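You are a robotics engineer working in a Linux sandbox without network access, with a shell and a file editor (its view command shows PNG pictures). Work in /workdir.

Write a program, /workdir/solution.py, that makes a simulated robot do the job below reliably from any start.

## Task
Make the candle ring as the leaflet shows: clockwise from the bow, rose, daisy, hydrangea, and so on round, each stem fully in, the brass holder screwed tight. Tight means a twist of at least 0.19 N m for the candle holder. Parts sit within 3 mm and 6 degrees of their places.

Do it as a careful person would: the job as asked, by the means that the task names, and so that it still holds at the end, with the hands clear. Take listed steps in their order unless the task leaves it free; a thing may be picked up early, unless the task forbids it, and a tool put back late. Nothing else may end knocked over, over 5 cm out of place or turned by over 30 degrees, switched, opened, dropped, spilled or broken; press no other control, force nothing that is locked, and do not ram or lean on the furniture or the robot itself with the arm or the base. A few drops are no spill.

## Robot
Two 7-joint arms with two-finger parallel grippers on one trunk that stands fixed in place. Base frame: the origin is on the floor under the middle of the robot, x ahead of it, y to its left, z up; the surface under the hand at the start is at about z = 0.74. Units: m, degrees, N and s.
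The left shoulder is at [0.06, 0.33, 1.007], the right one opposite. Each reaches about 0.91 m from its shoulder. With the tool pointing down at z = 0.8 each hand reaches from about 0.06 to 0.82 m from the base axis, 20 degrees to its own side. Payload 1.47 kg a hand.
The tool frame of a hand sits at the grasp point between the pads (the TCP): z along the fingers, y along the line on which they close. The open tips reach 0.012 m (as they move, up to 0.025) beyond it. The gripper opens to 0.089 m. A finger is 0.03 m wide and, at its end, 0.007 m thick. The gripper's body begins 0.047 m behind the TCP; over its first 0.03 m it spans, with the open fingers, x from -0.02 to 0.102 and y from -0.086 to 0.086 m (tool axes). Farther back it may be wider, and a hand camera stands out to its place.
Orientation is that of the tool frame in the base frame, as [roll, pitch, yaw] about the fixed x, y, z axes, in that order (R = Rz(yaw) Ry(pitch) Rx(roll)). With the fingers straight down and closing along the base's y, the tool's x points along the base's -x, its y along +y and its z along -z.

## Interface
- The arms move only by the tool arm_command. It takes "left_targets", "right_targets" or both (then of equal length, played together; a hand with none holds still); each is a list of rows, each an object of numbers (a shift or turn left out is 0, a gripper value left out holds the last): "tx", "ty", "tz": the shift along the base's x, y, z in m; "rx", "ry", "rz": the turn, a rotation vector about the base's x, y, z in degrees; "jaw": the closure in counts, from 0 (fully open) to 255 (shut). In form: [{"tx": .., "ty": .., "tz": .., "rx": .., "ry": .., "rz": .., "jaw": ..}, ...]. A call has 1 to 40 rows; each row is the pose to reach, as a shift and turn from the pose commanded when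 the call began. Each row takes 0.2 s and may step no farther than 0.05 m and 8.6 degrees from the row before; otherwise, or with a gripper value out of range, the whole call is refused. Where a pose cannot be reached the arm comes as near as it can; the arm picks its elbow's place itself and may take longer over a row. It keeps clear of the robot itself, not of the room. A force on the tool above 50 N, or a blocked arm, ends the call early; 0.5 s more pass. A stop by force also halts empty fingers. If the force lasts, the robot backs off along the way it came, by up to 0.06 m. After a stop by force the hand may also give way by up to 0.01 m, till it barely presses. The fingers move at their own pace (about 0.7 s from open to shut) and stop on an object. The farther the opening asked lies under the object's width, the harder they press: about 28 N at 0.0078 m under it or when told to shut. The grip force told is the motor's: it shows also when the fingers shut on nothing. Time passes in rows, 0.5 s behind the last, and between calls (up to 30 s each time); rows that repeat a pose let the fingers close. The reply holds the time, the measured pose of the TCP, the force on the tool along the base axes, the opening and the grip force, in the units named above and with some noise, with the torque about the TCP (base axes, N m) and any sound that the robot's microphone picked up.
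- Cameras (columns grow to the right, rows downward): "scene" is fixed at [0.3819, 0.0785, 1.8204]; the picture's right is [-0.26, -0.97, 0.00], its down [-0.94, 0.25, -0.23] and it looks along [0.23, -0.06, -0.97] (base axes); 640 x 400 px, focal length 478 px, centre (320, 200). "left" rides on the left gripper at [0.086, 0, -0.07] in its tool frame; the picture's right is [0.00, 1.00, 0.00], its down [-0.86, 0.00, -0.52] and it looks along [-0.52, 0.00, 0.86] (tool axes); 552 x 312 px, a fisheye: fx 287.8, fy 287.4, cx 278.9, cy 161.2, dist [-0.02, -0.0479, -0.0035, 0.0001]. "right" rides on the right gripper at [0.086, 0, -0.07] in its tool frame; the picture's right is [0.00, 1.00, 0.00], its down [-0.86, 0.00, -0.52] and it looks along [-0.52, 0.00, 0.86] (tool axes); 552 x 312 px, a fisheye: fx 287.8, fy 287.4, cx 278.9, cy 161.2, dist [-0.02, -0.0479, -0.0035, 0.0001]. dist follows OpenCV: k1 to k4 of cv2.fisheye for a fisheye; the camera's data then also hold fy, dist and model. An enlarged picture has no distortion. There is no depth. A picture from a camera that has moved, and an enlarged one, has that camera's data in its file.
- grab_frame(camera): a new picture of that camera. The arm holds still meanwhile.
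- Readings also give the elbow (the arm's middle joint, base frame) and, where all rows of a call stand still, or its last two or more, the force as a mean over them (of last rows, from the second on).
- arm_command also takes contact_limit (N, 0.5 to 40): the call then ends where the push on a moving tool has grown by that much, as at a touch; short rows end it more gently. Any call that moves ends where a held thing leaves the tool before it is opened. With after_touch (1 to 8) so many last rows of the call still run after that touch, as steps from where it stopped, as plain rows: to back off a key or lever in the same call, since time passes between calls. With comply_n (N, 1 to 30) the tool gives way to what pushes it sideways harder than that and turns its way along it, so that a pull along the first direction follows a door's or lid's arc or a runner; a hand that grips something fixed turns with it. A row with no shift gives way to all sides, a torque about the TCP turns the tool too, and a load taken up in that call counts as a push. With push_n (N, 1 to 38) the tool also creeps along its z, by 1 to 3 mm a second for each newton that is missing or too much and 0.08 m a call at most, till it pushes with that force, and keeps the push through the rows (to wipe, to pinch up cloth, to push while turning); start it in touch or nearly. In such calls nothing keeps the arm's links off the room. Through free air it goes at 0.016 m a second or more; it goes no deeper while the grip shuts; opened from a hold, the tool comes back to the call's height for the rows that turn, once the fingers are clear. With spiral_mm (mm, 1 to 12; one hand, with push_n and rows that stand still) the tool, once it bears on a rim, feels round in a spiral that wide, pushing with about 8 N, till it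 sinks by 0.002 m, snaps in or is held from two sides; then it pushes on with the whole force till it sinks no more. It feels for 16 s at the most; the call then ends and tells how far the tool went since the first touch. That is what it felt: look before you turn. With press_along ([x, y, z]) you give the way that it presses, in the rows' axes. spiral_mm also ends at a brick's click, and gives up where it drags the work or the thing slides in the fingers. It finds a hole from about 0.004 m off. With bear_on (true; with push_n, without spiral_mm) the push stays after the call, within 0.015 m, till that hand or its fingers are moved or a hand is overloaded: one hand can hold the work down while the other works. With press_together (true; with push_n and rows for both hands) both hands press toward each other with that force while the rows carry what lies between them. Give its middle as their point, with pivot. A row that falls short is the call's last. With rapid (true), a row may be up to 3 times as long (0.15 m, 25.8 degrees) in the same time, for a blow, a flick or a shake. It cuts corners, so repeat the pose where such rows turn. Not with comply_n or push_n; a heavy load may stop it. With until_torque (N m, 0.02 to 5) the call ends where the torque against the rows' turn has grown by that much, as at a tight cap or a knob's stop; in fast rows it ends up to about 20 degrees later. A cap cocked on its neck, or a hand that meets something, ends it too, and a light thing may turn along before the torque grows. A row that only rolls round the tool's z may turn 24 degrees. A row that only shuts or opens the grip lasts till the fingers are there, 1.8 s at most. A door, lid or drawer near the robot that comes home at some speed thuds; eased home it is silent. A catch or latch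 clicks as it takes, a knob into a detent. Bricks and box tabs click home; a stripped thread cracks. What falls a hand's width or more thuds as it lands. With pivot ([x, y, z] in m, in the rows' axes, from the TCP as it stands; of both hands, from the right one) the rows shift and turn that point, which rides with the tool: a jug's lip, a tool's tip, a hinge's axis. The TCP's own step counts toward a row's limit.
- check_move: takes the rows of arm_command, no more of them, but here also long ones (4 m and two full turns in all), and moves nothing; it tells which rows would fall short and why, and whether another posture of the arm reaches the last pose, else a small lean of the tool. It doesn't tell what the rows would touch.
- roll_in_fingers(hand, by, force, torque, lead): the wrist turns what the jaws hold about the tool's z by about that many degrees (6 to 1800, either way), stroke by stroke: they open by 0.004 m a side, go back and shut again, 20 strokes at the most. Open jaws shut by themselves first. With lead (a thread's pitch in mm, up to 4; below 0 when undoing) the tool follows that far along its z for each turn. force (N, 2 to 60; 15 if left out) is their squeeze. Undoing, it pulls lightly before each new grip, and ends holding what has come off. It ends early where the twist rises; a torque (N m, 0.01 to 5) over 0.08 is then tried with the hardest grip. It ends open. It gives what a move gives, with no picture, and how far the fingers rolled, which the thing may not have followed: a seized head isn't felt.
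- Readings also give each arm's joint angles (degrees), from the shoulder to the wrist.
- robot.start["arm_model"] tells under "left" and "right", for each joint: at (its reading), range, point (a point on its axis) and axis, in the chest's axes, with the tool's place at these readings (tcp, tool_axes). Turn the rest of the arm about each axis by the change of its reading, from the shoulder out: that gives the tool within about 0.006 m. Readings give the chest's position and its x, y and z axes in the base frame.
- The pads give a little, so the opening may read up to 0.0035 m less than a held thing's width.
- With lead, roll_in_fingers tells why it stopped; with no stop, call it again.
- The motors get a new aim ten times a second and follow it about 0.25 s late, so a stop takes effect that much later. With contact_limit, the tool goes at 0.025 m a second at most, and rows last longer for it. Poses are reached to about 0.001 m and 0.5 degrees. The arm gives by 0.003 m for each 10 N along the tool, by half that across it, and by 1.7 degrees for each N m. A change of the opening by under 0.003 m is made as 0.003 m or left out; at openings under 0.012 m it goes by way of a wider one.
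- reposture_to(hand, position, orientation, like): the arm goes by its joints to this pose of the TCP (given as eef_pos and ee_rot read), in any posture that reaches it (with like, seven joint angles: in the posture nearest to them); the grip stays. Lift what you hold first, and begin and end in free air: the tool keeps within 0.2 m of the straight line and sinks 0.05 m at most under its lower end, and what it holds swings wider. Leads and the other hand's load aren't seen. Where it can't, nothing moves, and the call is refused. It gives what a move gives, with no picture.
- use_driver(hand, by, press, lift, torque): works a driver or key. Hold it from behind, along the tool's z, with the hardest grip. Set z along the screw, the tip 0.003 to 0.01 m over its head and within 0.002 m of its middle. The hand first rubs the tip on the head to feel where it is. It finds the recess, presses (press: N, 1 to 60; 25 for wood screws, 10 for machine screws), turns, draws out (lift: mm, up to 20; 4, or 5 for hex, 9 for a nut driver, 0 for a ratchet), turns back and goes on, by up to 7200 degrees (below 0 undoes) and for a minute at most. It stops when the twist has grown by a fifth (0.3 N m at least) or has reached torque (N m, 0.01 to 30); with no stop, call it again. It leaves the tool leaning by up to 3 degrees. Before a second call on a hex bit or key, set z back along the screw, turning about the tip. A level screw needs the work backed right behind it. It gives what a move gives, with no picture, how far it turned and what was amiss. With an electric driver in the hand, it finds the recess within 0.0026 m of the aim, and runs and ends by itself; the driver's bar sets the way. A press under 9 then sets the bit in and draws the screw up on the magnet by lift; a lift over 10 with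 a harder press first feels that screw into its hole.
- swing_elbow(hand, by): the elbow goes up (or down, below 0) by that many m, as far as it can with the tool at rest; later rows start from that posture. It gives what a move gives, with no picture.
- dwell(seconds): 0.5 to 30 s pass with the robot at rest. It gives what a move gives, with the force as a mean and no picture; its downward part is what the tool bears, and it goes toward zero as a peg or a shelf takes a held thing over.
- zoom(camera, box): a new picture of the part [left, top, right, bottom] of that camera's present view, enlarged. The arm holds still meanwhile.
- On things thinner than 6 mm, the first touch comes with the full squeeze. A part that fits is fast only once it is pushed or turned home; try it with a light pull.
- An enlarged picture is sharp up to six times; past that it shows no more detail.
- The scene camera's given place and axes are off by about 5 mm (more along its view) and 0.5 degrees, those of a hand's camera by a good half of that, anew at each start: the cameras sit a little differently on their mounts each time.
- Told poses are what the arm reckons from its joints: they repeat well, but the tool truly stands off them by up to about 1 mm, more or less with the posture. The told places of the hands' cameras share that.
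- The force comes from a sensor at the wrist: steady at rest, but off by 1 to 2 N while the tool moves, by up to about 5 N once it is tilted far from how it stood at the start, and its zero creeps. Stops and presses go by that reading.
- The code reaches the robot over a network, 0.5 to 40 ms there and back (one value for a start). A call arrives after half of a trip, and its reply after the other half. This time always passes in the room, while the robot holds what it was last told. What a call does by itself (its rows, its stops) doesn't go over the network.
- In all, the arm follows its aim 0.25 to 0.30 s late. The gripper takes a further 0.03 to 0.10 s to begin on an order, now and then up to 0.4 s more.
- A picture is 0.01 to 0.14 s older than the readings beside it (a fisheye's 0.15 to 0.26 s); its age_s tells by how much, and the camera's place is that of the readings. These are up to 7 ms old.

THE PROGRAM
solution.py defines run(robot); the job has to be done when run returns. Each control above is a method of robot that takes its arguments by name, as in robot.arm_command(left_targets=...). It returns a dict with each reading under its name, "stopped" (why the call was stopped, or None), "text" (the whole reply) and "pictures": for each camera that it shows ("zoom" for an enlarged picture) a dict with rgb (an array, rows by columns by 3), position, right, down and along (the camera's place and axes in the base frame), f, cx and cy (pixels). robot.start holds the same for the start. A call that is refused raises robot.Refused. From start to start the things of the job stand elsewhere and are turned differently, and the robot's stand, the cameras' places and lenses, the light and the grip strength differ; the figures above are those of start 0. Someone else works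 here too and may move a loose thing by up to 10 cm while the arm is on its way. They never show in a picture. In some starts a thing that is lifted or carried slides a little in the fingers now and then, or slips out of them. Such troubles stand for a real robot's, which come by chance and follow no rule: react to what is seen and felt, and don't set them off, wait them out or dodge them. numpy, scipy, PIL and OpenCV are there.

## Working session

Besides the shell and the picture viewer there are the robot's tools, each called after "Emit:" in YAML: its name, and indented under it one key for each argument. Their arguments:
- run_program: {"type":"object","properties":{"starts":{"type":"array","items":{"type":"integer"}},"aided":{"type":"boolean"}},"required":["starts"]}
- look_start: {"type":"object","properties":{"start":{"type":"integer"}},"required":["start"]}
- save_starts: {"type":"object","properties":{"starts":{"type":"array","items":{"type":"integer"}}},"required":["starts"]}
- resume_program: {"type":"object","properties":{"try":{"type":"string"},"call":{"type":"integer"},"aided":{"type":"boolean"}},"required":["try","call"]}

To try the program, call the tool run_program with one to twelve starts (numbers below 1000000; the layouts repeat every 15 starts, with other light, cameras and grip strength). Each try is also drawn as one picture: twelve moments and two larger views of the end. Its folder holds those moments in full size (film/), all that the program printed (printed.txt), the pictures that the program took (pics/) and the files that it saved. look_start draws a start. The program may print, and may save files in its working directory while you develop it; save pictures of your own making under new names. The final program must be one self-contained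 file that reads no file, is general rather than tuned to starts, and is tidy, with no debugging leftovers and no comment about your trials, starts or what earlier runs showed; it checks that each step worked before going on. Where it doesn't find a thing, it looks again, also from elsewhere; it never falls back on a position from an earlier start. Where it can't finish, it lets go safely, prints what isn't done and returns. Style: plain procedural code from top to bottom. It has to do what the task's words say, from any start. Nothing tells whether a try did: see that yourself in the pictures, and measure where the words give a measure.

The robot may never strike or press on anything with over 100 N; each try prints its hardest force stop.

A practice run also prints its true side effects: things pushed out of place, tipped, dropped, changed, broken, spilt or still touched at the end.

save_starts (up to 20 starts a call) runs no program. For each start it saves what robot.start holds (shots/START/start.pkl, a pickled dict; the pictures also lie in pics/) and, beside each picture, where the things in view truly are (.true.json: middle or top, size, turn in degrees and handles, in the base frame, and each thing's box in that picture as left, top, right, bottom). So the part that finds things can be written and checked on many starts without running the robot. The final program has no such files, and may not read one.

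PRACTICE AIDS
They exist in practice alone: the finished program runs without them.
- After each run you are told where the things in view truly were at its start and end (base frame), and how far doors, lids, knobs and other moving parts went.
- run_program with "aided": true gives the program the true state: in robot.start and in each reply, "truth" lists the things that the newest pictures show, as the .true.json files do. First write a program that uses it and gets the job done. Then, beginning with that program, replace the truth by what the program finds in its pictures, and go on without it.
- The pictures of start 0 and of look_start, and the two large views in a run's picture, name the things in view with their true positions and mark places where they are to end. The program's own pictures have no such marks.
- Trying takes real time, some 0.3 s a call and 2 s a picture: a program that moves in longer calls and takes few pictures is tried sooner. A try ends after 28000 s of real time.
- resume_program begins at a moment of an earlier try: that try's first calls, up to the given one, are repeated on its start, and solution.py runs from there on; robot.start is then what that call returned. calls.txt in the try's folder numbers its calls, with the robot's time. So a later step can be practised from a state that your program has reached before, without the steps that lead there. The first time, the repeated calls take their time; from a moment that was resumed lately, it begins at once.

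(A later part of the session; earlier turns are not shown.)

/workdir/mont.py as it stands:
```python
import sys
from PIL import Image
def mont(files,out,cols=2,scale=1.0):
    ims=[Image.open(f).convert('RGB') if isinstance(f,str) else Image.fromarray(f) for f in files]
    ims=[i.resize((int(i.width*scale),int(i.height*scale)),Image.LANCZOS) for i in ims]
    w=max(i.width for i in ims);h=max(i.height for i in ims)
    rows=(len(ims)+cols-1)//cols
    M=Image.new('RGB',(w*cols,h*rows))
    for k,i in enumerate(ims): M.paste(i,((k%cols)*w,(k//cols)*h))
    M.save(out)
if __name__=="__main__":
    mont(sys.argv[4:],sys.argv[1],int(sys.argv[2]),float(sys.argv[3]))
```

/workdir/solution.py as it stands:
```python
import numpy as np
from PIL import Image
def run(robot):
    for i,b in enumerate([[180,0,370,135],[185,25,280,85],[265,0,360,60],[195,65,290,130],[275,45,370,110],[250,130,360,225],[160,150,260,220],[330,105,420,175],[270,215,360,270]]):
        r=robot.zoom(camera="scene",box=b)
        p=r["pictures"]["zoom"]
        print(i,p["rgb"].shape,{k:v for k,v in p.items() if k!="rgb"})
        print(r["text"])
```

View /workdir/pics/a.png

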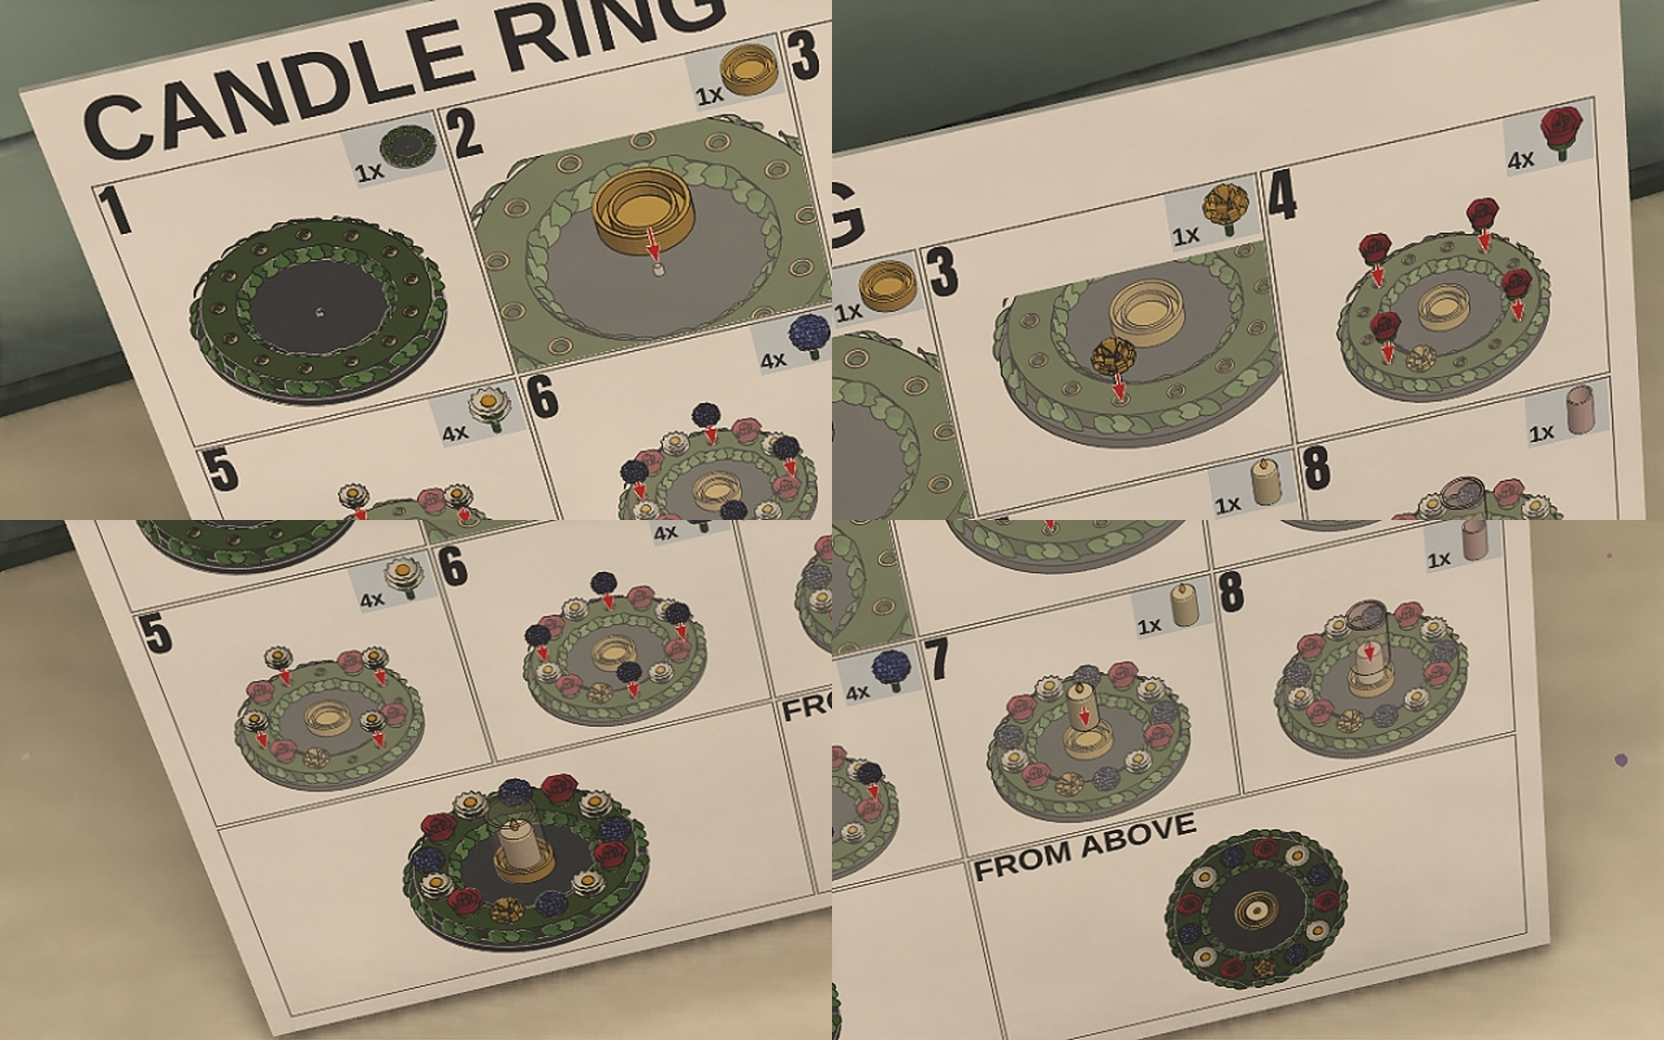

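View /workdir/pics/b.png

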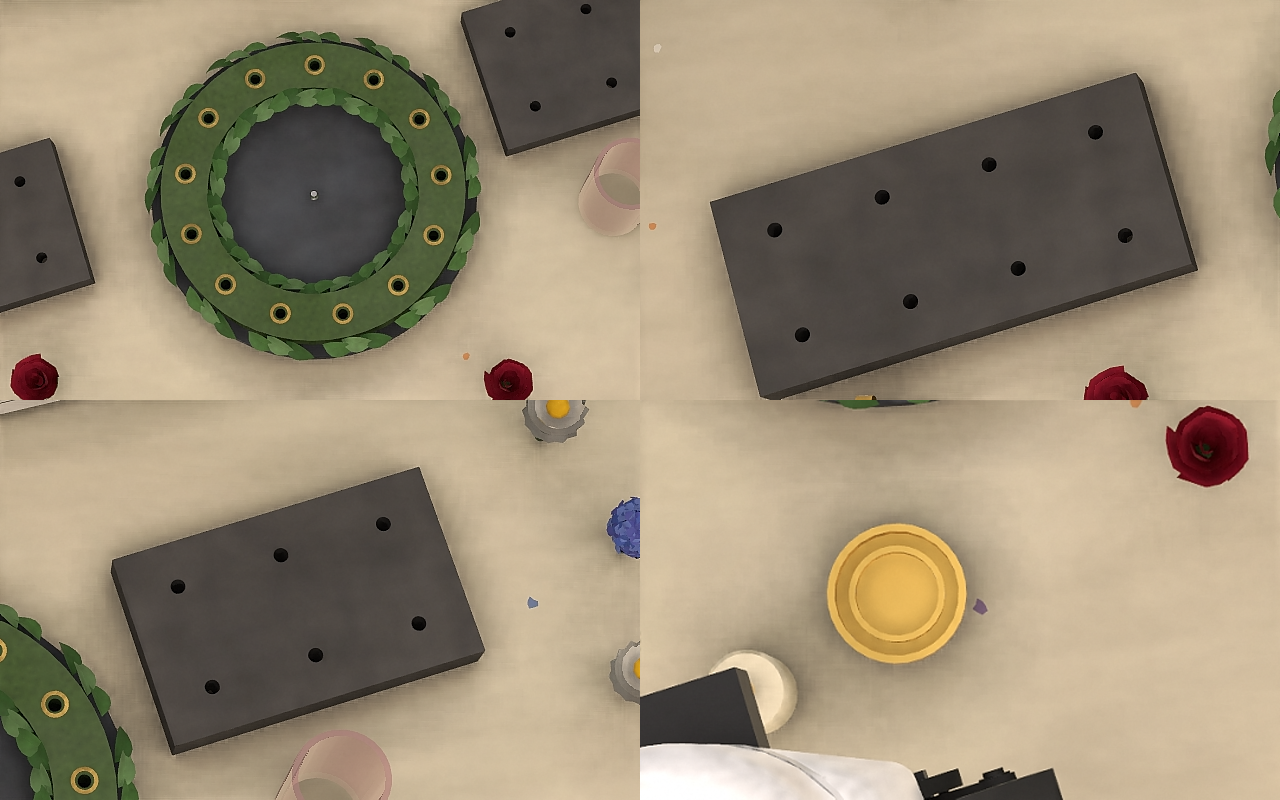

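```bash
cd /workdir && python3 - <<'EOF'
import json,pickle,numpy as np
from mont import mont
for s in range(15):
    st=pickle.load(open(f'shots/{s}/start.pkl','rb'))
    T={}
    L=[]
    for c in ['scene','left','right']:
        for t in json.load(open(f'shots/{s}/pics/000_{c}.true.json'))['things']:
            k=(t['name'],tuple(t['centre']))
            T[k]=t
    print('---',s,len(T),st['left_eef_pos'],st['right_eef_pos'],st['pictures']['scene']['position'],st['pictures']['scene']['f'],st['pictures']['left']['f'])
    print('; '.join(f"{t['name'].split()[0][:4] if 'chim' not in t['name'] else 'chim'} {t['centre'][0]:.3f},{t['centre'][1]:.3f},{t['foot_top_z'][0]}"+(f" yaw {t['yaw']}" if 'moss' in t['name'] else '')+(f" TILT {t['tilt']}" if t['tilt'] else '')+(f" SIZE {t['size']}" if t['size'] not in ([0.032,0.032,0.047],[0.226,0.226,0.032],[0.032,0.032,0.076]) else '') for t in T.values()))
mont([f'shots/{s}/pics/000_scene.png' for s in range(0,9)],'pics/a.png',3,1)
mont([f'shots/{s}/pics/000_scene.png' for s in range(9,15)],'pics/b.png',3,1)
EOF
```

```text
--- 0 16 [0.3611, 0.1511, 1.0939] [0.5377, -0.2264, 0.9956] [0.3819 0.0785 1.8204] 478.1 287.8
moss 0.655,0.033,0.74 yaw -88.0; dais 0.516,0.269,0.74; rose 0.587,0.344,0.74; hydr 0.658,0.441,0.74; bow 0.494,0.011,0.74; rose 0.817,0.096,0.74; dais 0.858,0.331,0.74; hydr 0.501,0.185,0.74; rose 0.816,-0.055,0.74; hydr 0.591,-0.358,0.74; dais 0.449,-0.239,0.74; dais 0.773,-0.277,0.74; hydr 0.696,-0.194,0.741; rose 0.477,-0.298,0.74; batt 0.573,0.208,0.74; chim 0.701,-0.390,0.74 SIZE [0.048, 0.047, 0.088]
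--- 1 16 [0.4339, 0.1601, 1.0473] [0.4302, -0.17, 1.0324] [0.4476 0.0909 1.8984] 400.0 287.8
moss 0.704,0.057,0.74 yaw -94.0; dais 0.854,0.508,0.74; rose 0.634,0.270,0.74; hydr 0.558,0.334,0.74; bow 0.659,0.394,0.74; rose 0.488,0.350,0.74; dais 0.894,0.307,0.74; hydr 0.625,0.484,0.74; rose 0.454,-0.214,0.74; hydr 0.728,-0.340,0.74; dais 0.799,-0.320,0.74; dais 0.655,-0.315,0.74; hydr 0.556,-0.181,0.74; rose 0.538,-0.028,0.74; batt 0.500,0.172,0.74; chim 0.639,-0.141,0.74 SIZE [0.048, 0.047, 0.088]
--- 2 16 [0.4881, 0.2553, 0.9924] [0.3774, -0.1036, 1.0632] [0.372  0.181  1.8406] 511.3 287.8
moss 0.672,0.107,0.74 yaw -93.0; dais 0.822,0.382,0.74; rose 0.550,0.339,0.74; hydr 0.576,0.270,0.74; bow 0.481,0.194,0.74; rose 0.534,0.506,0.74; dais 0.421,0.225,0.74; hydr 0.606,0.456,0.74; rose 0.834,-0.152,0.74; hydr 0.509,0.088,0.74; dais 0.430,-0.023,0.74; dais 0.577,-0.060,0.74; hydr 0.511,-0.114,0.74; rose 0.785,-0.282,0.74; batt 0.801,0.480,0.74; chim 0.603,-0.237,0.74 SIZE [0.048, 0.047, 0.088]
--- 3 16 [0.425, 0.1828, 1.0053] [0.4126, -0.21, 1.0762] [0.3374 0.175  1.8296] 416.8 287.8
moss 0.708,-0.021,0.74 yaw -89.0; dais 0.859,0.267,0.74; rose 0.470,0.088,0.74; hydr 0.619,0.397,0.74; bow 0.487,-0.025,0.74; rose 0.721,0.435,0.74; dais 0.604,0.292,0.74; hydr 0.773,0.204,0.741; rose 0.641,-0.312,0.74; hydr 0.488,-0.119,0.74; dais 0.519,-0.255,0.74; dais 0.835,-0.206,0.74; hydr 0.649,-0.416,0.74; rose 0.874,-0.311,0.74; batt 0.605,0.207,0.74; chim 0.470,-0.187,0.74 SIZE [0.048, 0.047, 0.088]
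--- 4 16 [0.4175, 0.1996, 1.0592] [0.4313, -0.1688, 1.0489] [0.2189 0.3728 2.1943] 549.5 287.8
moss 0.667,0.063,0.74 yaw -87.0; dais 0.603,0.348,0.74; rose 0.853,0.447,0.74; hydr 0.667,0.304,0.741; bow 0.481,0.226,0.74; rose 0.705,0.491,0.74; dais 0.606,0.267,0.74; hydr 0.523,0.323,0.74; rose 0.506,-0.030,0.74; hydr 0.366,-0.065,0.74; dais 0.471,-0.258,0.74; dais 0.500,0.039,0.74; hydr 0.595,-0.129,0.74; rose 0.899,-0.118,0.74; batt 0.481,0.169,0.74; chim 0.556,-0.197,0.74 SIZE [0.048, 0.047, 0.088]
--- 5 16 [0.4191, 0.1961, 1.0459] [0.4481, -0.1157, 0.9945] [0.3864 0.2974 1.8181] 510.1 287.8
moss 0.693,0.077,0.74 yaw -93.0; dais 0.617,0.340,0.74; rose 0.440,0.249,0.74; hydr 0.520,0.179,0.74; bow 0.549,0.356,0.74; rose 0.669,0.500,0.74; dais 0.815,0.345,0.74; hydr 0.732,0.305,0.741; rose 0.411,-0.046,0.74; hydr 0.496,-0.038,0.74; dais 0.581,-0.345,0.74; dais 0.533,-0.101,0.74; hydr 0.603,-0.124,0.74; rose 0.535,-0.229,0.74; batt 0.576,0.282,0.74; chim 0.454,-0.177,0.74 SIZE [0.048, 0.047, 0.088]
--- 6 16 [0.4426, 0.1353, 0.9913] [0.4096, -0.2157, 1.0472] [0.2989 0.2437 1.847 ] 408.7 287.8
moss 0.666,0.021,0.74 yaw -84.0; dais 0.609,0.367,0.74; rose 0.481,0.107,0.74; hydr 0.556,0.366,0.74; bow 0.842,0.368,0.74; rose 0.595,0.293,0.74; dais 0.540,0.223,0.74; hydr 0.495,0.392,0.74; rose 0.428,-0.052,0.74; hydr 0.546,-0.230,0.74; dais 0.491,0.049,0.74; dais 0.778,-0.368,0.74; hydr 0.438,-0.263,0.74; rose 0.485,-0.172,0.74; batt 0.604,0.214,0.74; chim 0.583,-0.311,0.74 SIZE [0.048, 0.047, 0.088]
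--- 7 16 [0.443, 0.1344, 1.0483] [0.4044, -0.2251, 1.0689] [ 0.3416 -0.0639  1.8463] 513.8 287.8
moss 0.682,-0.075,0.74 yaw -91.0; dais 0.655,0.284,0.741; rose 0.774,0.116,0.74; hydr 0.607,0.395,0.74; bow 0.693,0.348,0.74; rose 0.562,0.129,0.74; dais 0.441,-0.039,0.74; hydr 0.851,0.195,0.74; rose 0.493,-0.261,0.74; hydr 0.694,-0.313,0.741; dais 0.405,-0.311,0.74; dais 0.462,-0.145,0.74; hydr 0.829,-0.353,0.74; rose 0.530,-0.364,0.74; batt 0.577,0.222,0.74; chim 0.606,-0.347,0.74 SIZE [0.048, 0.047, 0.088]
--- 8 16 [0.3822, 0.0867, 1.0839] [0.4107, -0.2686, 1.0762] [0.0721 0.8971 1.6633] 549.5 287.8
moss 0.660,-0.080,0.74 yaw -90.0; dais 0.545,0.264,0.74; rose 0.849,0.173,0.74; hydr 0.500,0.073,0.74; bow 0.650,0.091,0.741; rose 0.444,0.096,0.74; dais 0.453,-0.032,0.74; hydr 0.845,0.293,0.74; rose 0.493,-0.297,0.74; hydr 0.535,-0.444,0.74; dais 0.803,-0.297,0.74; dais 0.801,-0.429,0.74; hydr 0.501,-0.230,0.74; rose 0.506,-0.377,0.74; batt 0.449,-0.164,0.74; chim 0.577,-0.245,0.74 SIZE [0.048, 0.047, 0.088]
--- 9 16 [0.4919, 0.2089, 0.9959] [0.4363, -0.155, 1.0624] [0.4048 0.0595 1.8603] 475.2 287.8
moss 0.685,-0.036,0.74 yaw -93.0; dais 0.529,0.291,0.74; rose 0.594,0.132,0.74; hydr 0.667,0.204,0.741; bow 0.419,0.071,0.74; rose 0.812,0.215,0.74; dais 0.577,0.431,0.74; hydr 0.723,0.204,0.741; rose 0.834,-0.327,0.74; hydr 0.506,-0.070,0.74; dais 0.587,-0.375,0.74; dais 0.727,-0.439,0.74; hydr 0.808,-0.210,0.74; rose 0.432,-0.174,0.74; batt 0.461,0.244,0.74; chim 0.454,-0.351,0.74 SIZE [0.048, 0.047, 0.088]
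--- 10 16 [0.427, 0.18, 1.0036] [0.4406, -0.1412, 1.0359] [0.3213 0.0615 1.7871] 549.5 287.8
moss 0.660,0.070,0.74 yaw -90.0; dais 0.504,0.247,0.74; rose 0.897,0.352,0.74; hydr 0.637,0.342,0.741; bow 0.561,0.251,0.74; rose 0.840,0.269,0.74; dais 0.508,0.360,0.74; hydr 0.838,0.321,0.74; rose 0.615,-0.080,0.74; hydr 0.680,-0.177,0.741; dais 0.427,-0.077,0.74; dais 0.468,-0.152,0.74; hydr 0.626,-0.323,0.74; rose 0.598,-0.270,0.74; batt 0.463,0.146,0.74; chim 0.564,-0.161,0.74 SIZE [0.048, 0.047, 0.088]
--- 11 16 [0.4354, 0.2444, 1.0012] [0.4983, -0.2511, 0.9965] [ 0.3927 -0.145   1.8758] 386.4 287.8
moss 0.663,0.026,0.74 yaw -179.0; dais 0.753,0.490,0.74; rose 0.481,0.011,0.74; hydr 0.554,0.471,0.74; bow 0.904,0.239,0.74; rose 0.796,0.285,0.74; dais 0.600,0.232,0.74; hydr 0.457,0.174,0.74; rose 0.465,-0.183,0.74; hydr 0.464,-0.106,0.74; dais 0.563,-0.200,0.74; dais 0.718,-0.139,0.741; hydr 0.723,-0.195,0.741; rose 0.816,-0.164,0.74; batt 0.547,0.359,0.74; chim 0.558,-0.346,0.74 SIZE [0.048, 0.047, 0.088]
--- 12 16 [0.4447, 0.2272, 1.0887] [0.4315, -0.1676, 1.0077] [ 0.3428 -0.2157  1.835 ] 476.1 287.8
moss 0.683,0.028,0.74 yaw -2.0; dais 0.793,0.204,0.74; rose 0.419,0.237,0.74; hydr 0.658,0.444,0.74; bow 0.568,0.213,0.74; rose 0.564,0.329,0.74; dais 0.509,0.132,0.74; hydr 0.784,0.414,0.74; rose 0.536,-0.249,0.74; hydr 0.507,-0.025,0.74; dais 0.793,-0.219,0.74; dais 0.794,-0.122,0.74; hydr 0.723,-0.214,0.741; rose 0.591,-0.254,0.74; batt 0.780,0.311,0.74; chim 0.679,-0.396,0.74 SIZE [0.048, 0.047, 0.088]
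--- 13 16 [0.423, 0.1873, 1.0597] [0.4045, -0.2248, 1.0648] [0.3686 0.275  1.8426] 353.5 287.8
moss 0.670,0.032,0.74 yaw -91.0; dais 0.572,0.428,0.74; rose 0.589,0.336,0.74; hydr 0.478,0.288,0.74; bow 0.802,0.320,0.74; rose 0.564,0.188,0.74; dais 0.813,0.233,0.74; hydr 0.748,0.460,0.74; rose 0.537,-0.312,0.74; hydr 0.734,-0.363,0.74; dais 0.487,-0.077,0.74; dais 0.489,0.000,0.74; hydr 0.403,-0.175,0.74; rose 0.890,-0.266,0.74; batt 0.479,0.226,0.74; chim 0.598,-0.155,0.74 SIZE [0.048, 0.047, 0.088]
--- 14 16 [0.4225, 0.1886, 1.0056] [0.4131, -0.2092, 1.0238] [0.4446 0.2857 1.7612] 391.5 287.8
moss 0.674,0.016,0.74 yaw -89.0; dais 0.502,0.151,0.74; rose 0.506,0.338,0.74; hydr 0.470,0.015,0.74; bow 0.577,-0.144,0.74; rose 0.786,0.208,0.74; dais 0.572,0.386,0.74; hydr 0.590,0.179,0.74; rose 0.643,-0.379,0.74; hydr 0.543,-0.338,0.74; dais 0.487,-0.318,0.74; dais 0.506,-0.227,0.74; hydr 0.783,-0.147,0.74; rose 0.830,-0.220,0.74; batt 0.456,0.262,0.74; chim 0.589,-0.232,0.74 SIZE [0.048, 0.047, 0.088]
```

View /workdir/pics/a.png

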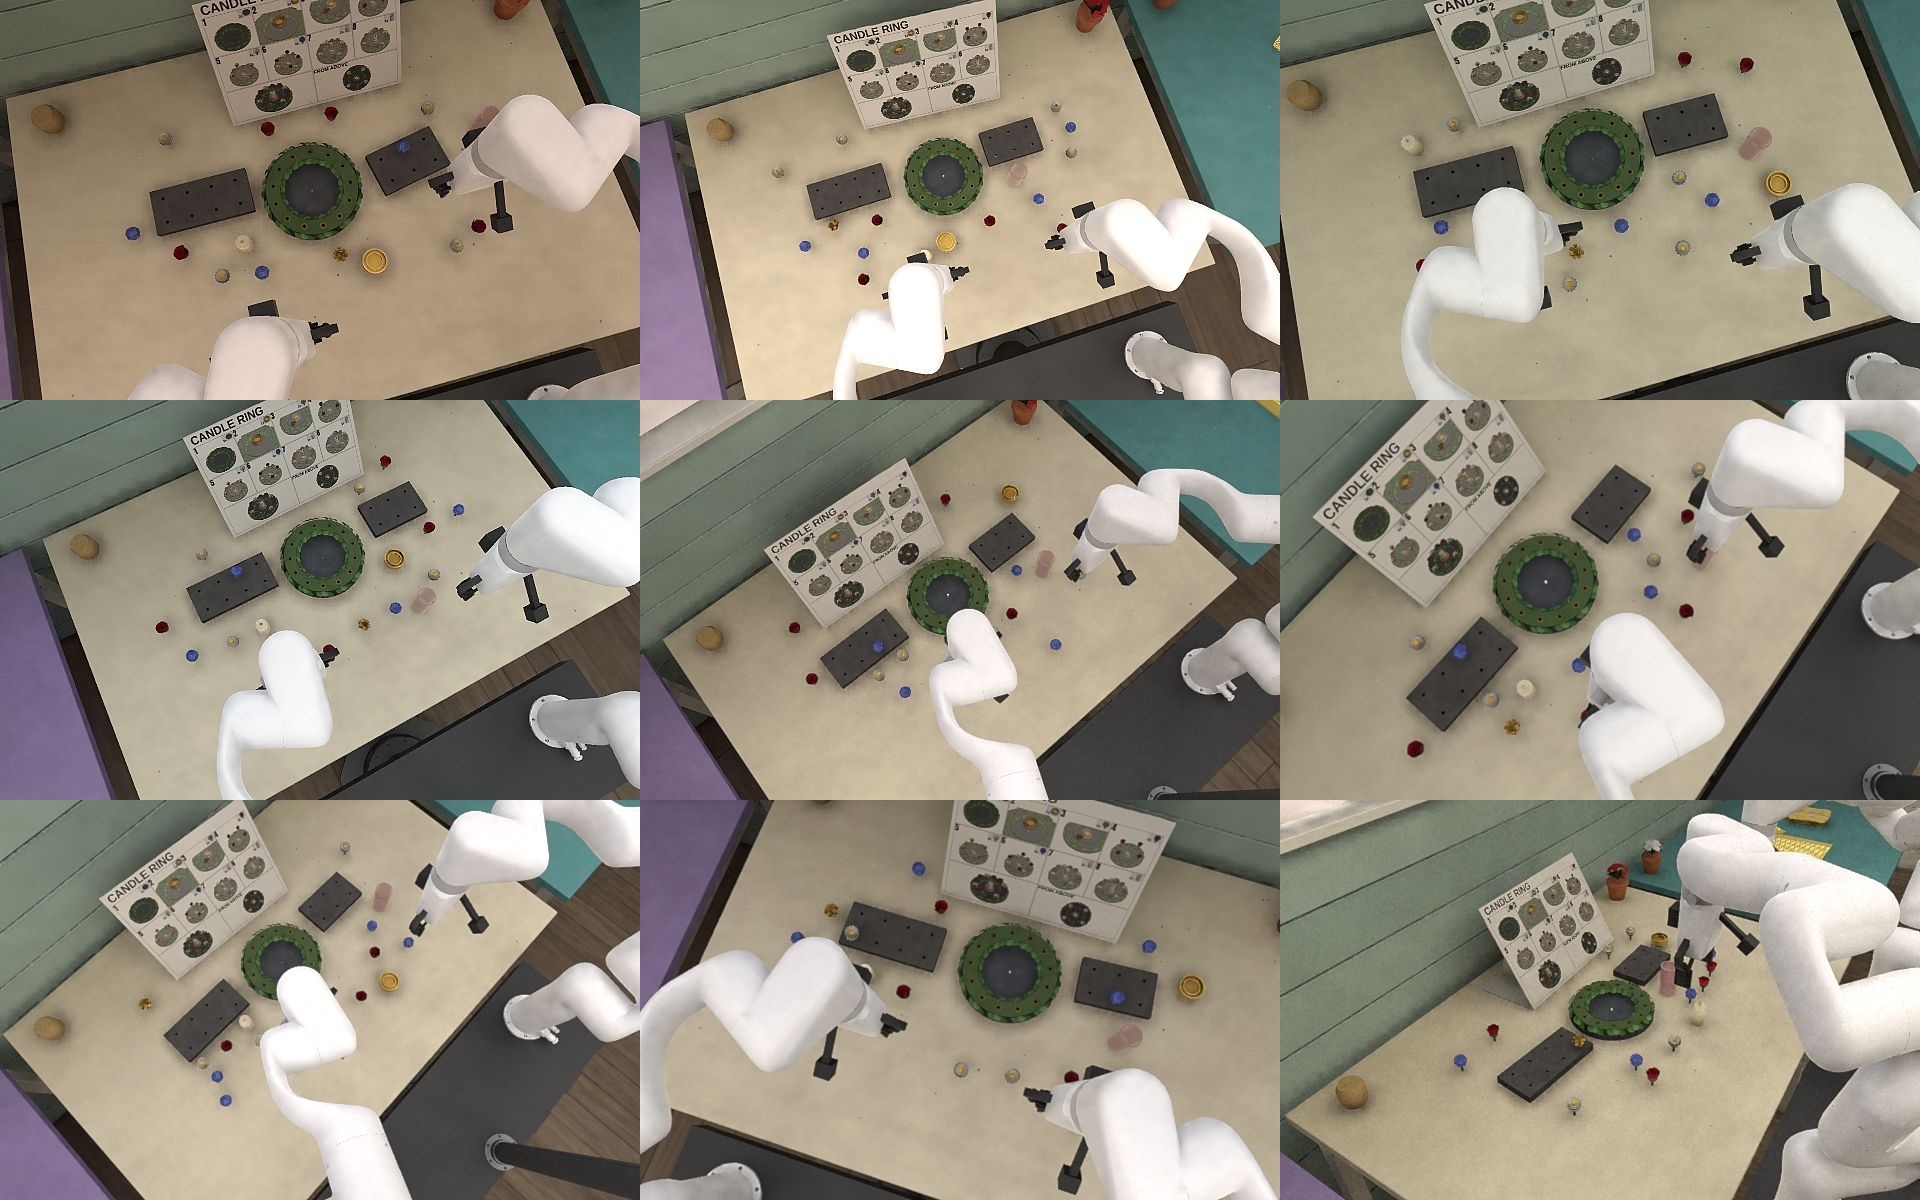

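View /workdir/pics/b.png

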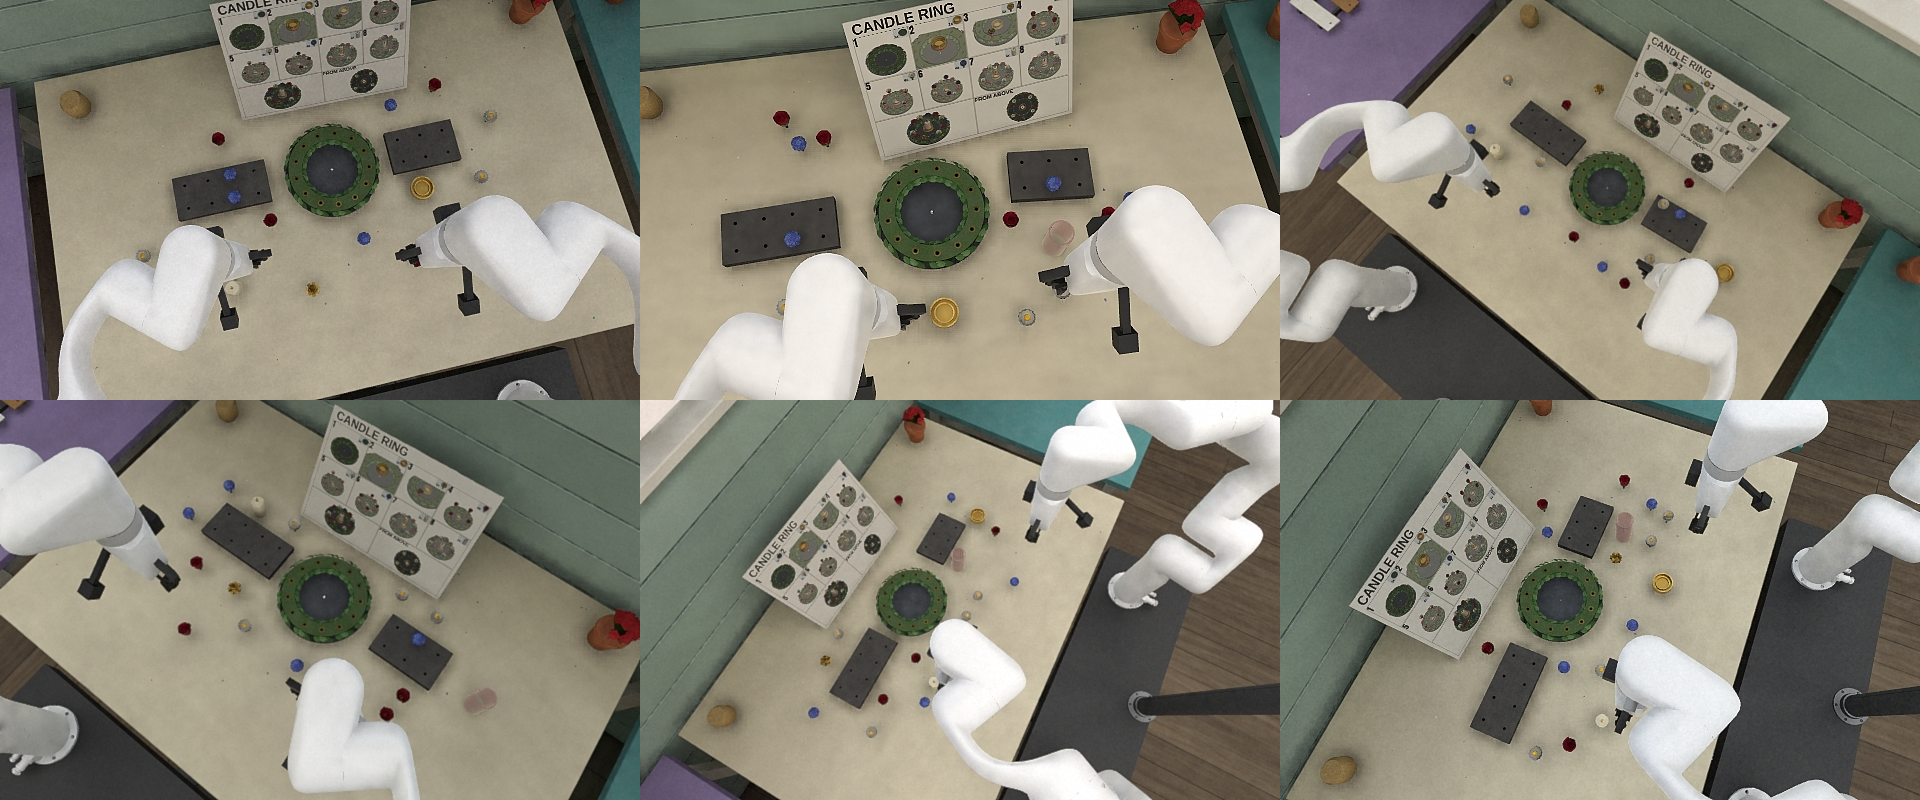

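```bash
cd /workdir && mkdir -p dev && cat > dev/base.py <<'EOF'
import time, pickle
import numpy as np, cv2
from scipy.spatial.transform import Rotation as Rot
from PIL import Image
S={}
def setup(robot):
    S['robot']=robot; S['last']=robot.start
    for h in ('left','right'):
        S[h]=pose(h)
def pose(h,r=None):
    r=r or S['last']
    return np.array(r[h+'_eef_pos'],float),Rot.from_euler('xyz',r[h+'_ee_rot'],degrees=True).as_matrix()
def toolR(yaw,tilt=0):
    # yaw: direction of tool x (camera side); tilt>0 fingers lean towards the camera side (camera goes up)
    return Rot.from_euler('z',yaw,degrees=True).as_matrix()@Rot.from_euler('y',-tilt,degrees=True).as_matrix()@np.diag([1.,-1,-1])
def rows_to(h,p,R,jaw=None,step=0.04,dstep=8):
    p0,R0=S[h]
    d=np.array(p)-p0; rv=Rot.from_matrix(R@R0.T).as_rotvec(degrees=True)
    n=int(max(1,np.ceil(np.linalg.norm(d)/step),np.ceil(np.linalg.norm(rv)/dstep)))
    rows=[]
    for i in range(1,n+1):
        r=dict(zip(('tx','ty','tz','rx','ry','rz'),map(float,np.r_[d,rv]*i/n)))
        if jaw is not None: r['jaw']=jaw
        rows.append(r)
    return rows
def go(h,p=None,R=None,jaw=None,step=0.04,dstep=8,quiet=False,**kw):
    p=S[h][0] if p is None else np.array(p,float); R=S[h][1] if R is None else R
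    t=time.time()
    r=S['robot'].arm_command(**{h+'_targets':rows_to(h,p,R,jaw,step,dstep)},**kw)
    S['last']=r; S[h]=(p,R)
    pm,Rm=pose(h)
    e=pm-p; er=Rot.from_matrix(Rm@R.T).as_rotvec(degrees=True)
    if not quiet: print(h,'go',np.round(p,4),'err',np.round(e*1000,1),np.round(er,2),'F',r[h+'_force'],'gap',r[h+'_finger_gap'],'q',r[h+'_joint angles'],'stop',r['stopped'],'t',r['time_s'],'real %.1f'%(time.time()-t))
    if r['stopped'] or np.linalg.norm(e)>0.004: S[h]=(pm,Rm)
    return r
def proj(pic,P):
    d=np.asarray(P,float)-pic['position']
    x,y,z=d@pic['right'],d@pic['down'],d@pic['along']
    if pic.get('model')=='fisheye':
        r=np.hypot(x,y)+1e-12; t=np.arctan2(r,z); k=pic['dist']
        td=t*(1+k[0]*t**2+k[1]*t**4+k[2]*t**6+k[3]*t**8)
        return np.stack([pic['cx']+pic['f']*td*x/r,pic['cy']+pic['fy']*td*y/r],-1)
    return np.stack([pic['cx']+pic['f']*x/z,pic['cy']+pic.get('fy',pic['f'])*y/z],-1)
def grab(c):
    r=S['robot'].grab_frame(camera=c); S['last']=r
    return r['pictures'][c]
def zoomat(c,pic,P,w):
    u,v=proj(pic,P); H,W=pic['rgb'].shape[:2]; hh=w*H/W
    l=float(np.clip(u-w/2,0,W-w)); t=float(np.clip(v-hh/2,0,H-hh))
    r=S['robot'].zoom(camera=c,box=[l,t,l+w,t+hh]); S['last']=r
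    return r['pictures']['zoom']
EOF
cat > dev/e1.py <<'EOF'
def run(robot):
    setup(robot)
    print(robot.start.get('truth'))
    r=go('left',[0.35,0.40,1.05],toolR(180))
    print(r['text'],list(r.keys()),list(r['pictures'].keys()))
    r=go('right',[0.35,-0.40,1.05],toolR(180))
    sc=grab('scene')
    print(robot.check_move(right_targets=[{'rz':90.}]))
    print(robot.check_move(right_targets=[{'rz':-90.}]))
    print(robot.check_move(left_targets=[{'rz':90.}])['text'])
    print(robot.check_move(left_targets=[{'rz':-90.}])['text'])
    # close looks with right camera
    for P,z in (([0.454,-0.214,0.763],0.83),([0.556,-0.181,0.763],0.86),([0.655,-0.315,0.763],0.86)):
        go('right',[P[0]-0.03,P[1],0.95],toolR(180))
        go('right',[P[0]-0.03,P[1],z],toolR(180))
        p=grab('right'); z=zoomat('right',p,P,140)
        print({k:v for k,v in z.items() if k!='rgb'})
        go('right',[P[0]-0.03,P[1],0.95],toolR(180))
    # side view
    go('right',[0.36,-0.214,0.95],toolR(180,-25))
    go('right',[0.36,-0.214,0.86],toolR(180,-35))
    p=grab('right'); 
    for P in ([0.454,-0.214,0.763],[0.556,-0.181,0.763],[0.655,-0.315,0.763],[0.639,-0.141,0.784]): zoomat('right',p,P,130)
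    go('right',[0.36,-0.214,0.98],toolR(180,0))
    go('left',[0.38,0.17,0.98],toolR(180,0))
    go('left',[0.38,0.17,0.86],toolR(180,-35))
    p=grab('left'); 
    for P in ([0.5,0.172,0.778],[0.53,0.1,0.75],[0.659,0.394,0.763],[0.704,0.057,0.76]): zoomat('left',p,P,170)
EOF
cat dev/base.py dev/e1.py > solution.py
```

```text
(no output)
```

Emit:
run_program:
  starts: [1]
  aided: true

```text
start 1: the program ran to its end; ended at 25 s after 37 calls; force stops 0; side effects: none; picture: runs/004_start1/film.png
truly, at the start (base frame, m): moss ring base middle [0.704, 0.057, 0.756], turned -94.0 degrees; daisy pick middle [0.854, 0.508, 0.763], turned -49.0 degrees; rose pick middle [0.634, 0.27, 0.763], turned 26.0 degrees; hydrangea pick middle [0.558, 0.334, 0.763], turned 111.0 degrees; bow pick middle [0.659, 0.394, 0.763], turned -67.0 degrees; rose pick middle [0.488, 0.35, 0.763], turned 45.0 degrees; daisy pick middle [0.894, 0.307, 0.763], turned -132.0 degrees; hydrangea pick middle [0.625, 0.484, 0.763], turned 179.0 degrees; rose pick middle [0.454, -0.214, 0.763], turned -49.0 degrees; hydrangea pick middle [0.728, -0.34, 0.763], turned 166.0 degrees; daisy pick middle [0.799, -0.32, 0.763], turned -44.0 degrees; daisy pick middle [0.655, -0.315, 0.763], turned -172.0 degrees; hydrangea pick middle [0.556, -0.181, 0.763], turned 32.0 degrees; rose pick middle [0.538, -0.028, 0.763], turned 96.0 degrees; battery candle middle [0.5, 0.172, 0.778], turned 155.0 degrees; candle chimney middle [0.639, -0.141, 0.784], turned 177.0 degrees
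truly, at the end (base frame, m): moss ring base middle [0.704, 0.057, 0.756], turned -94.0 degrees; daisy pick middle [0.854, 0.508, 0.763], turned -49.0 degrees; rose pick middle [0.634, 0.27, 0.763], turned 26.0 degrees; hydrangea pick middle [0.558, 0.334, 0.763], turned 111.0 degrees; bow pick middle [0.659, 0.394, 0.763], turned -67.0 degrees; rose pick middle [0.488, 0.35, 0.763], turned 45.0 degrees; daisy pick middle [0.894, 0.307, 0.763], turned -132.0 degrees; hydrangea pick middle [0.625, 0.484, 0.763], turned 179.0 degrees; rose pick middle [0.454, -0.214, 0.763], turned -49.0 degrees; hydrangea pick middle [0.728, -0.34, 0.763], turned 166.0 degrees; daisy pick middle [0.799, -0.32, 0.763], turned -44.0 degrees; daisy pick middle [0.655, -0.315, 0.763], turned -172.0 degrees; hydrangea pick middle [0.556, -0.181, 0.763], turned 32.0 degrees; rose pick middle [0.538, -0.028, 0.763], turned 96.0 degrees; battery candle middle [0.5, 0.172, 0.778], turned 155.0 degrees; candle chimney middle [0.639, -0.141, 0.784], turned 177.0 degrees
0.0888 q [81.0, -30.4, -56.5, 134.9, -27.6, 65.6, -139.3] stop None t 8.2 real 0.6
right go [ 0.526 -0.181  0.95 ] err [ 0.4 -0.5  0.2] [ 0.1  0.1 -0. ] F [0.3, -0.2, -0.1] gap 0.0888 q [126.6, -17.5, -102.9, 113.5, -18.9, 63.8, -148.3] stop None t 9.5 real 0.7
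right go [ 0.526 -0.181  0.86 ] err [ 0.3  0.  -0.3] [ 0.1  0.1 -0. ] F [0.0, 0.1, 0.2] gap 0.0888 q [136.8, -25.9, -114.7, 120.0, -29.8, 52.6, -141.1] stop None t 10.8 real 0.8
{'position': array([ 0.4406, -0.1814,  0.9299]), 'right': array([-0.0011,  1.    ,  0.002 ]), 'down': array([ 8.572e-01, -1.000e-04,  5.152e-01]), 'along': array([ 0.5152,  0.0023, -0.8572]), 'f': 1093.8, 'cx': 276.3, 'cy': 202.9, 'age_s': 0.241}
right go [ 0.526 -0.181  0.95 ] err [ 0.  -0.7 -0.4] [ 0.1 -0.1  0. ] F [0.0, -0.3, 0.0] gap 0.0888 q [125.9, -17.6, -102.2, 113.9, -19.2, 63.4, -148.1] stop None t 12.1 real 0.6
right go [ 0.625 -0.315  0.95 ] err [ 0.2  0.7 -0.4] [0.3 0.1 0.2] F [-0.2, 0.4, -0.1] gap 0.0888 q [132.8, -33.4, -117.5, 93.7, -30.6, 72.0, -159.0] stop None t 13.6 real 0.7
right go [ 0.625 -0.315  0.86 ] err [0.3 0.2 0.1] [0.1 0.1 0.1] F [0.1, -0.5, -0.1] gap 0.0888 q [135.5, -38.7, -123.5, 100.5, -36.4, 61.2, -155.4] stop None t 14.8 real 0.6
{'position': array([ 0.5396, -0.3156,  0.9302]), 'right': array([-0.0013,  1.    ,  0.0021]), 'down': array([0.8573, 0.    , 0.5148]), 'along': array([ 0.5148,  0.0024, -0.8573]), 'f': 1094.9, 'cx': 275.0, 'cy': 203.9, 'age_s': 0.224}
right go [ 0.625 -0.315  0.95 ] err [-0.2 -0.1 -0.1] [ 0.1 -0.1  0. ] F [-0.2, 0.2, -0.4] gap 0.0888 q [133.0, -32.7, -118.2, 94.0, -30.0, 71.6, -159.2] stop None t 16.0 real 0.6
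right go [ 0.36  -0.214  0.95 ] err [-0.5 -0.1  0. ] [-0.  -0.3 -0.2] F [-0.2, 0.0, 0.3] gap 0.0888 q [56.3, -52.7, -27.8, 163.4, -47.2, 52.6, -119.9] stop None t 18.2 real 1.0
right go [ 0.36  -0.214  0.86 ] err [-0.2  0.7 -0.1] [-0.  -0.2  0. ] F [-0.4, 0.0, 0.0] gap 0.0888 q [43.7, -35.7, -28.5, 173.4, -85.0, 24.7, -88.7] stop None t 19.4 real 0.6
right go [ 0.36  -0.214  0.98 ] err [-0.3  0.4 -0.3] [ 0.1 -0.2  0.1] F [0.1, 0.2, -0.4] gap 0.0888 q [66.1, -38.8, -37.1, 141.6, -23.4, 72.2, -137.1] stop None t 21.1 real 0.8
left go [0.38 0.17 0.98] err [ 0.   0.1 -0.3] [ 0.1 -0.   0. ] F [-0.1, -0.1, 0.0] gap 0.0888 q [52.2, -24.1, -22.7, 136.5, -10.0, 66.4, -144.6] stop None t 23.2 real 1.1
left go [0.38 0.17 0.86] err [-0.2  0.3  0.1] [-0.16 -0.1  -0.01] F [0.2, 0.1, 0.1] gap 0.0888 q [15.2, -22.5, 9.2, 166.5, -72.5, 10.8, -86.1] stop None t 24.8 real 0.7
```

```bash
cd /workdir && cut -c1-900 runs/004_start1/printed.txt | head -40 | grep -v '^right go' | tail -n +2 | cut -c1-1500; head -1 runs/004_start1/printed.txt | grep -o "'name': '[a-z ]*'" | sort | uniq -c; ls runs/004_start1/pics/*.png | xargs -n1 basename | tr '\n' ' '
```

```text
left go [0.35 0.4  1.05] err [-0.3  0.5 -0.5] [-0.2 -0.1 -0. ] F [-0.1, 0.4, 0.0] gap 0.0888 q [34.1, -45.3, -32.9, 133.9, -22.5, 86.6, -169.0] stop None t 2.0 real 1.1
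time_s: 2.0
left_eef_pos: [0.3497, 0.4005, 1.0495]
left_ee_rot: [-179.8, 0.1, 180.0]
left_force: [-0.1, 0.4, 0.0]
left_torque: [-0.05, -0.02, 0.0]
left_finger_gap: 0.0888
left_grip_force: 0.0
left_joint angles: [34.1, -45.3, -32.9, 133.9, -22.5, 86.6, -169.0]
left_elbow: [-0.071, 0.4531, 1.2451]
right_eef_pos: [0.4302, -0.1701, 1.0324]
right_ee_rot: [180.0, 0.0, -180.0]
right_force: [0.1, -0.4, -0.1]
right_torque: [0.05, 0.01, -0.01]
right_finger_gap: 0.0888
right_grip_force: 0.0
right_joint angles: [82.4, -24.4, -49.7, 120.6, -18.9, 76.5, -139.9]
right_elbow: [0.0883, -0.4251, 1.288]
left joints allow a turn about the tool's z of: [70.0, -360.0]
chest position: [-0.0, -0.0001, 1.007]
chest axes: [[1.0, 0.0, 0.0], [0.0, 1.0, 0.0], [0.0, 0.0, 1.0]] ['stopped', 'text', 'time_s', 'left_eef_pos', 'left_ee_rot', 'left_force', 'left_torque', 'left_finger_gap', 'left_grip_force', 'left_joint angles', 'left_elbow', 'right_eef_pos', 'right_ee_rot', 'right_force', 'right_torque', 'right_finger_gap', 'right_grip_force', 'right_joint angles', 'right_elbow', "left joints allow a turn about the tool's z of", 'chest position', 'chest axes', 'truth', 'pictures'] []
{'stopped': None, 'text': "right hand would fall short: row 1 (row 1: the arm would meet the robot's body; short by 0.0 m and 17.0 degrees; another posture of the arm reaches the last pose)", 'right hand would fall short': "row 1 (row 1: the arm would meet the robot's body; short by 0.0 m and 17.0 degrees; another posture of the arm reaches the last pose)", 'truth': [{'name': 'moss ring base', 'centre': [0.704, 0.057, 0.756], 'size': [0.226, 0.226, 0.032], 'yaw': -94.0, 'tilt': 0, 'foot_top_z': [0.74, 0.772]}, {'name': 'daisy pick', 'centre': [0.854, 0.508, 0.763], 'size': [0.032, 0.032, 0.047], 'yaw': -49.0, 'tilt': 0, 'foot_top_z':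 [0.74, 0.787]}, {'name': 'rose pick', 'centre': [0.634, 0.27, 0.763], 'size': [0.032, 0.032, 0.047], 'yaw': 26.0, 'tilt': 0, 'foot_top_z': [0.74, 0.787]}, {'name': 'hydrangea pick', 'centre': [0.558, 0.334, 0.763], 'size': [0.032, 0.032, 0.047], 'yaw': 111.0
{'stopped': None, 'text': 'every row is in reach', 'every row is in reach': '', 'truth': [{'name': 'moss ring base', 'centre': [0.704, 0.057, 0.756], 'size': [0.226, 0.226, 0.032], 'yaw': -94.0, 'tilt': 0, 'foot_top_z': [0.74, 0.772]}, {'name': 'daisy pick', 'centre': [0.854, 0.508, 0.763], 'size': [0.032, 0.032, 0.047], 'yaw': -49.0, 'tilt': 0, 'foot_top_z': [0.74, 0.787]}, {'name': 'rose pick', 'centre': [0.634, 0.27, 0.763], 'size': [0.032, 0.032, 0.047], 'yaw': 26.0, 'tilt': 0, 'foot_top_z': [0.74, 0.787]}, {'name': 'hydrangea pick', 'centre': [0.558, 0.334, 0.763], 'size': [0.032, 0.032, 0.047], 'yaw': 111.0, 'tilt': 0, 'foot_top_z': [0.74, 0.787]}, {'name': 'bow pick', 'centre': [0.659, 0.394, 0.763], 'size': [0.032, 0.032, 0.047], 'yaw': -67.0, 'tilt': 0, 'foot_top_z': [0.74, 0.787]}, {'name': 'rose pick', 'centre': [0.488, 0.35, 0.763], 'size': [0.032, 0.032, 0.047], 'yaw': 45.0,
every row is in reach
left hand would fall short: row 1 (row 1: the arm would meet the robot's body; short by 0.0 m and 17.0 degrees; another posture of the arm reaches the last pose)
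{'position': array([ 0.3383, -0.2145,  0.9003]), 'right': array([-1.0e-04,  1.0e+00, -1.2e-03]), 'down': array([8.579e-01, 7.000e-04, 5.139e-01]), 'along': array([ 0.5139, -0.0009, -0.8579]), 'f': 1073.9, 'cx': 270.8, 'cy': 94.1, 'age_s': 0.214}
{'position': array([ 0.4406, -0.1814,  0.9299]), 'right': array([-0.0011,  1.    ,  0.002 ]), 'down': array([ 8.572e-01, -1.000e-04,  5.152e-01]), 'along': array([ 0.5152,  0.0023, -0.8572]), 'f': 1093.8, 'cx': 276.3, 'cy': 202.9, 'age_s': 0.241}
{'position': array([ 0.5396, -0.3156,  0.9302]), 'right': array([-0.0013,  1.    ,  0.0021]), 'down': array([0.8573, 0.    , 0.5148]), 'along': array([ 0.5148,  0.0024, -0.8573]), 'f': 1094.9, 'cx': 275.0, 'cy': 203.9, 'age_s': 0.224}
      1 'name': 'battery candle'
      1 'name': 'bow pick'
      1 'name': 'candle chimney'
      4 'name': 'daisy pick'
      4 'name': 'hydrangea pick'
      1 'name': 'moss ring base'
      4 'name': 'rose pick'
000_left.png 000_right.png 000_scene.png 003_scene.png 010_right.png 011_zoom.png 016_right.png 017_zoom.png 022_right.png 023_zoom.png 027_right.png 028_zoom.png 029_zoom.png 030_zoom.png 031_zoom.png 036_left.png 037_zoom.png 038_zoom.png 039_zoom.png 040_zoom.png 
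```

```bash
cd /workdir && P=runs/004_start1/pics; python3 mont.py pics/a.png 3 1 $P/010_right.png $P/011_zoom.png $P/017_zoom.png $P/023_zoom.png $P/027_right.png $P/028_zoom.png $P/029_zoom.png $P/030_zoom.png $P/031_zoom.png $P/036_left.png $P/037_zoom.png $P/038_zoom.png $P/039_zoom.png $P/040_zoom.png
```

```text
(no output)
```

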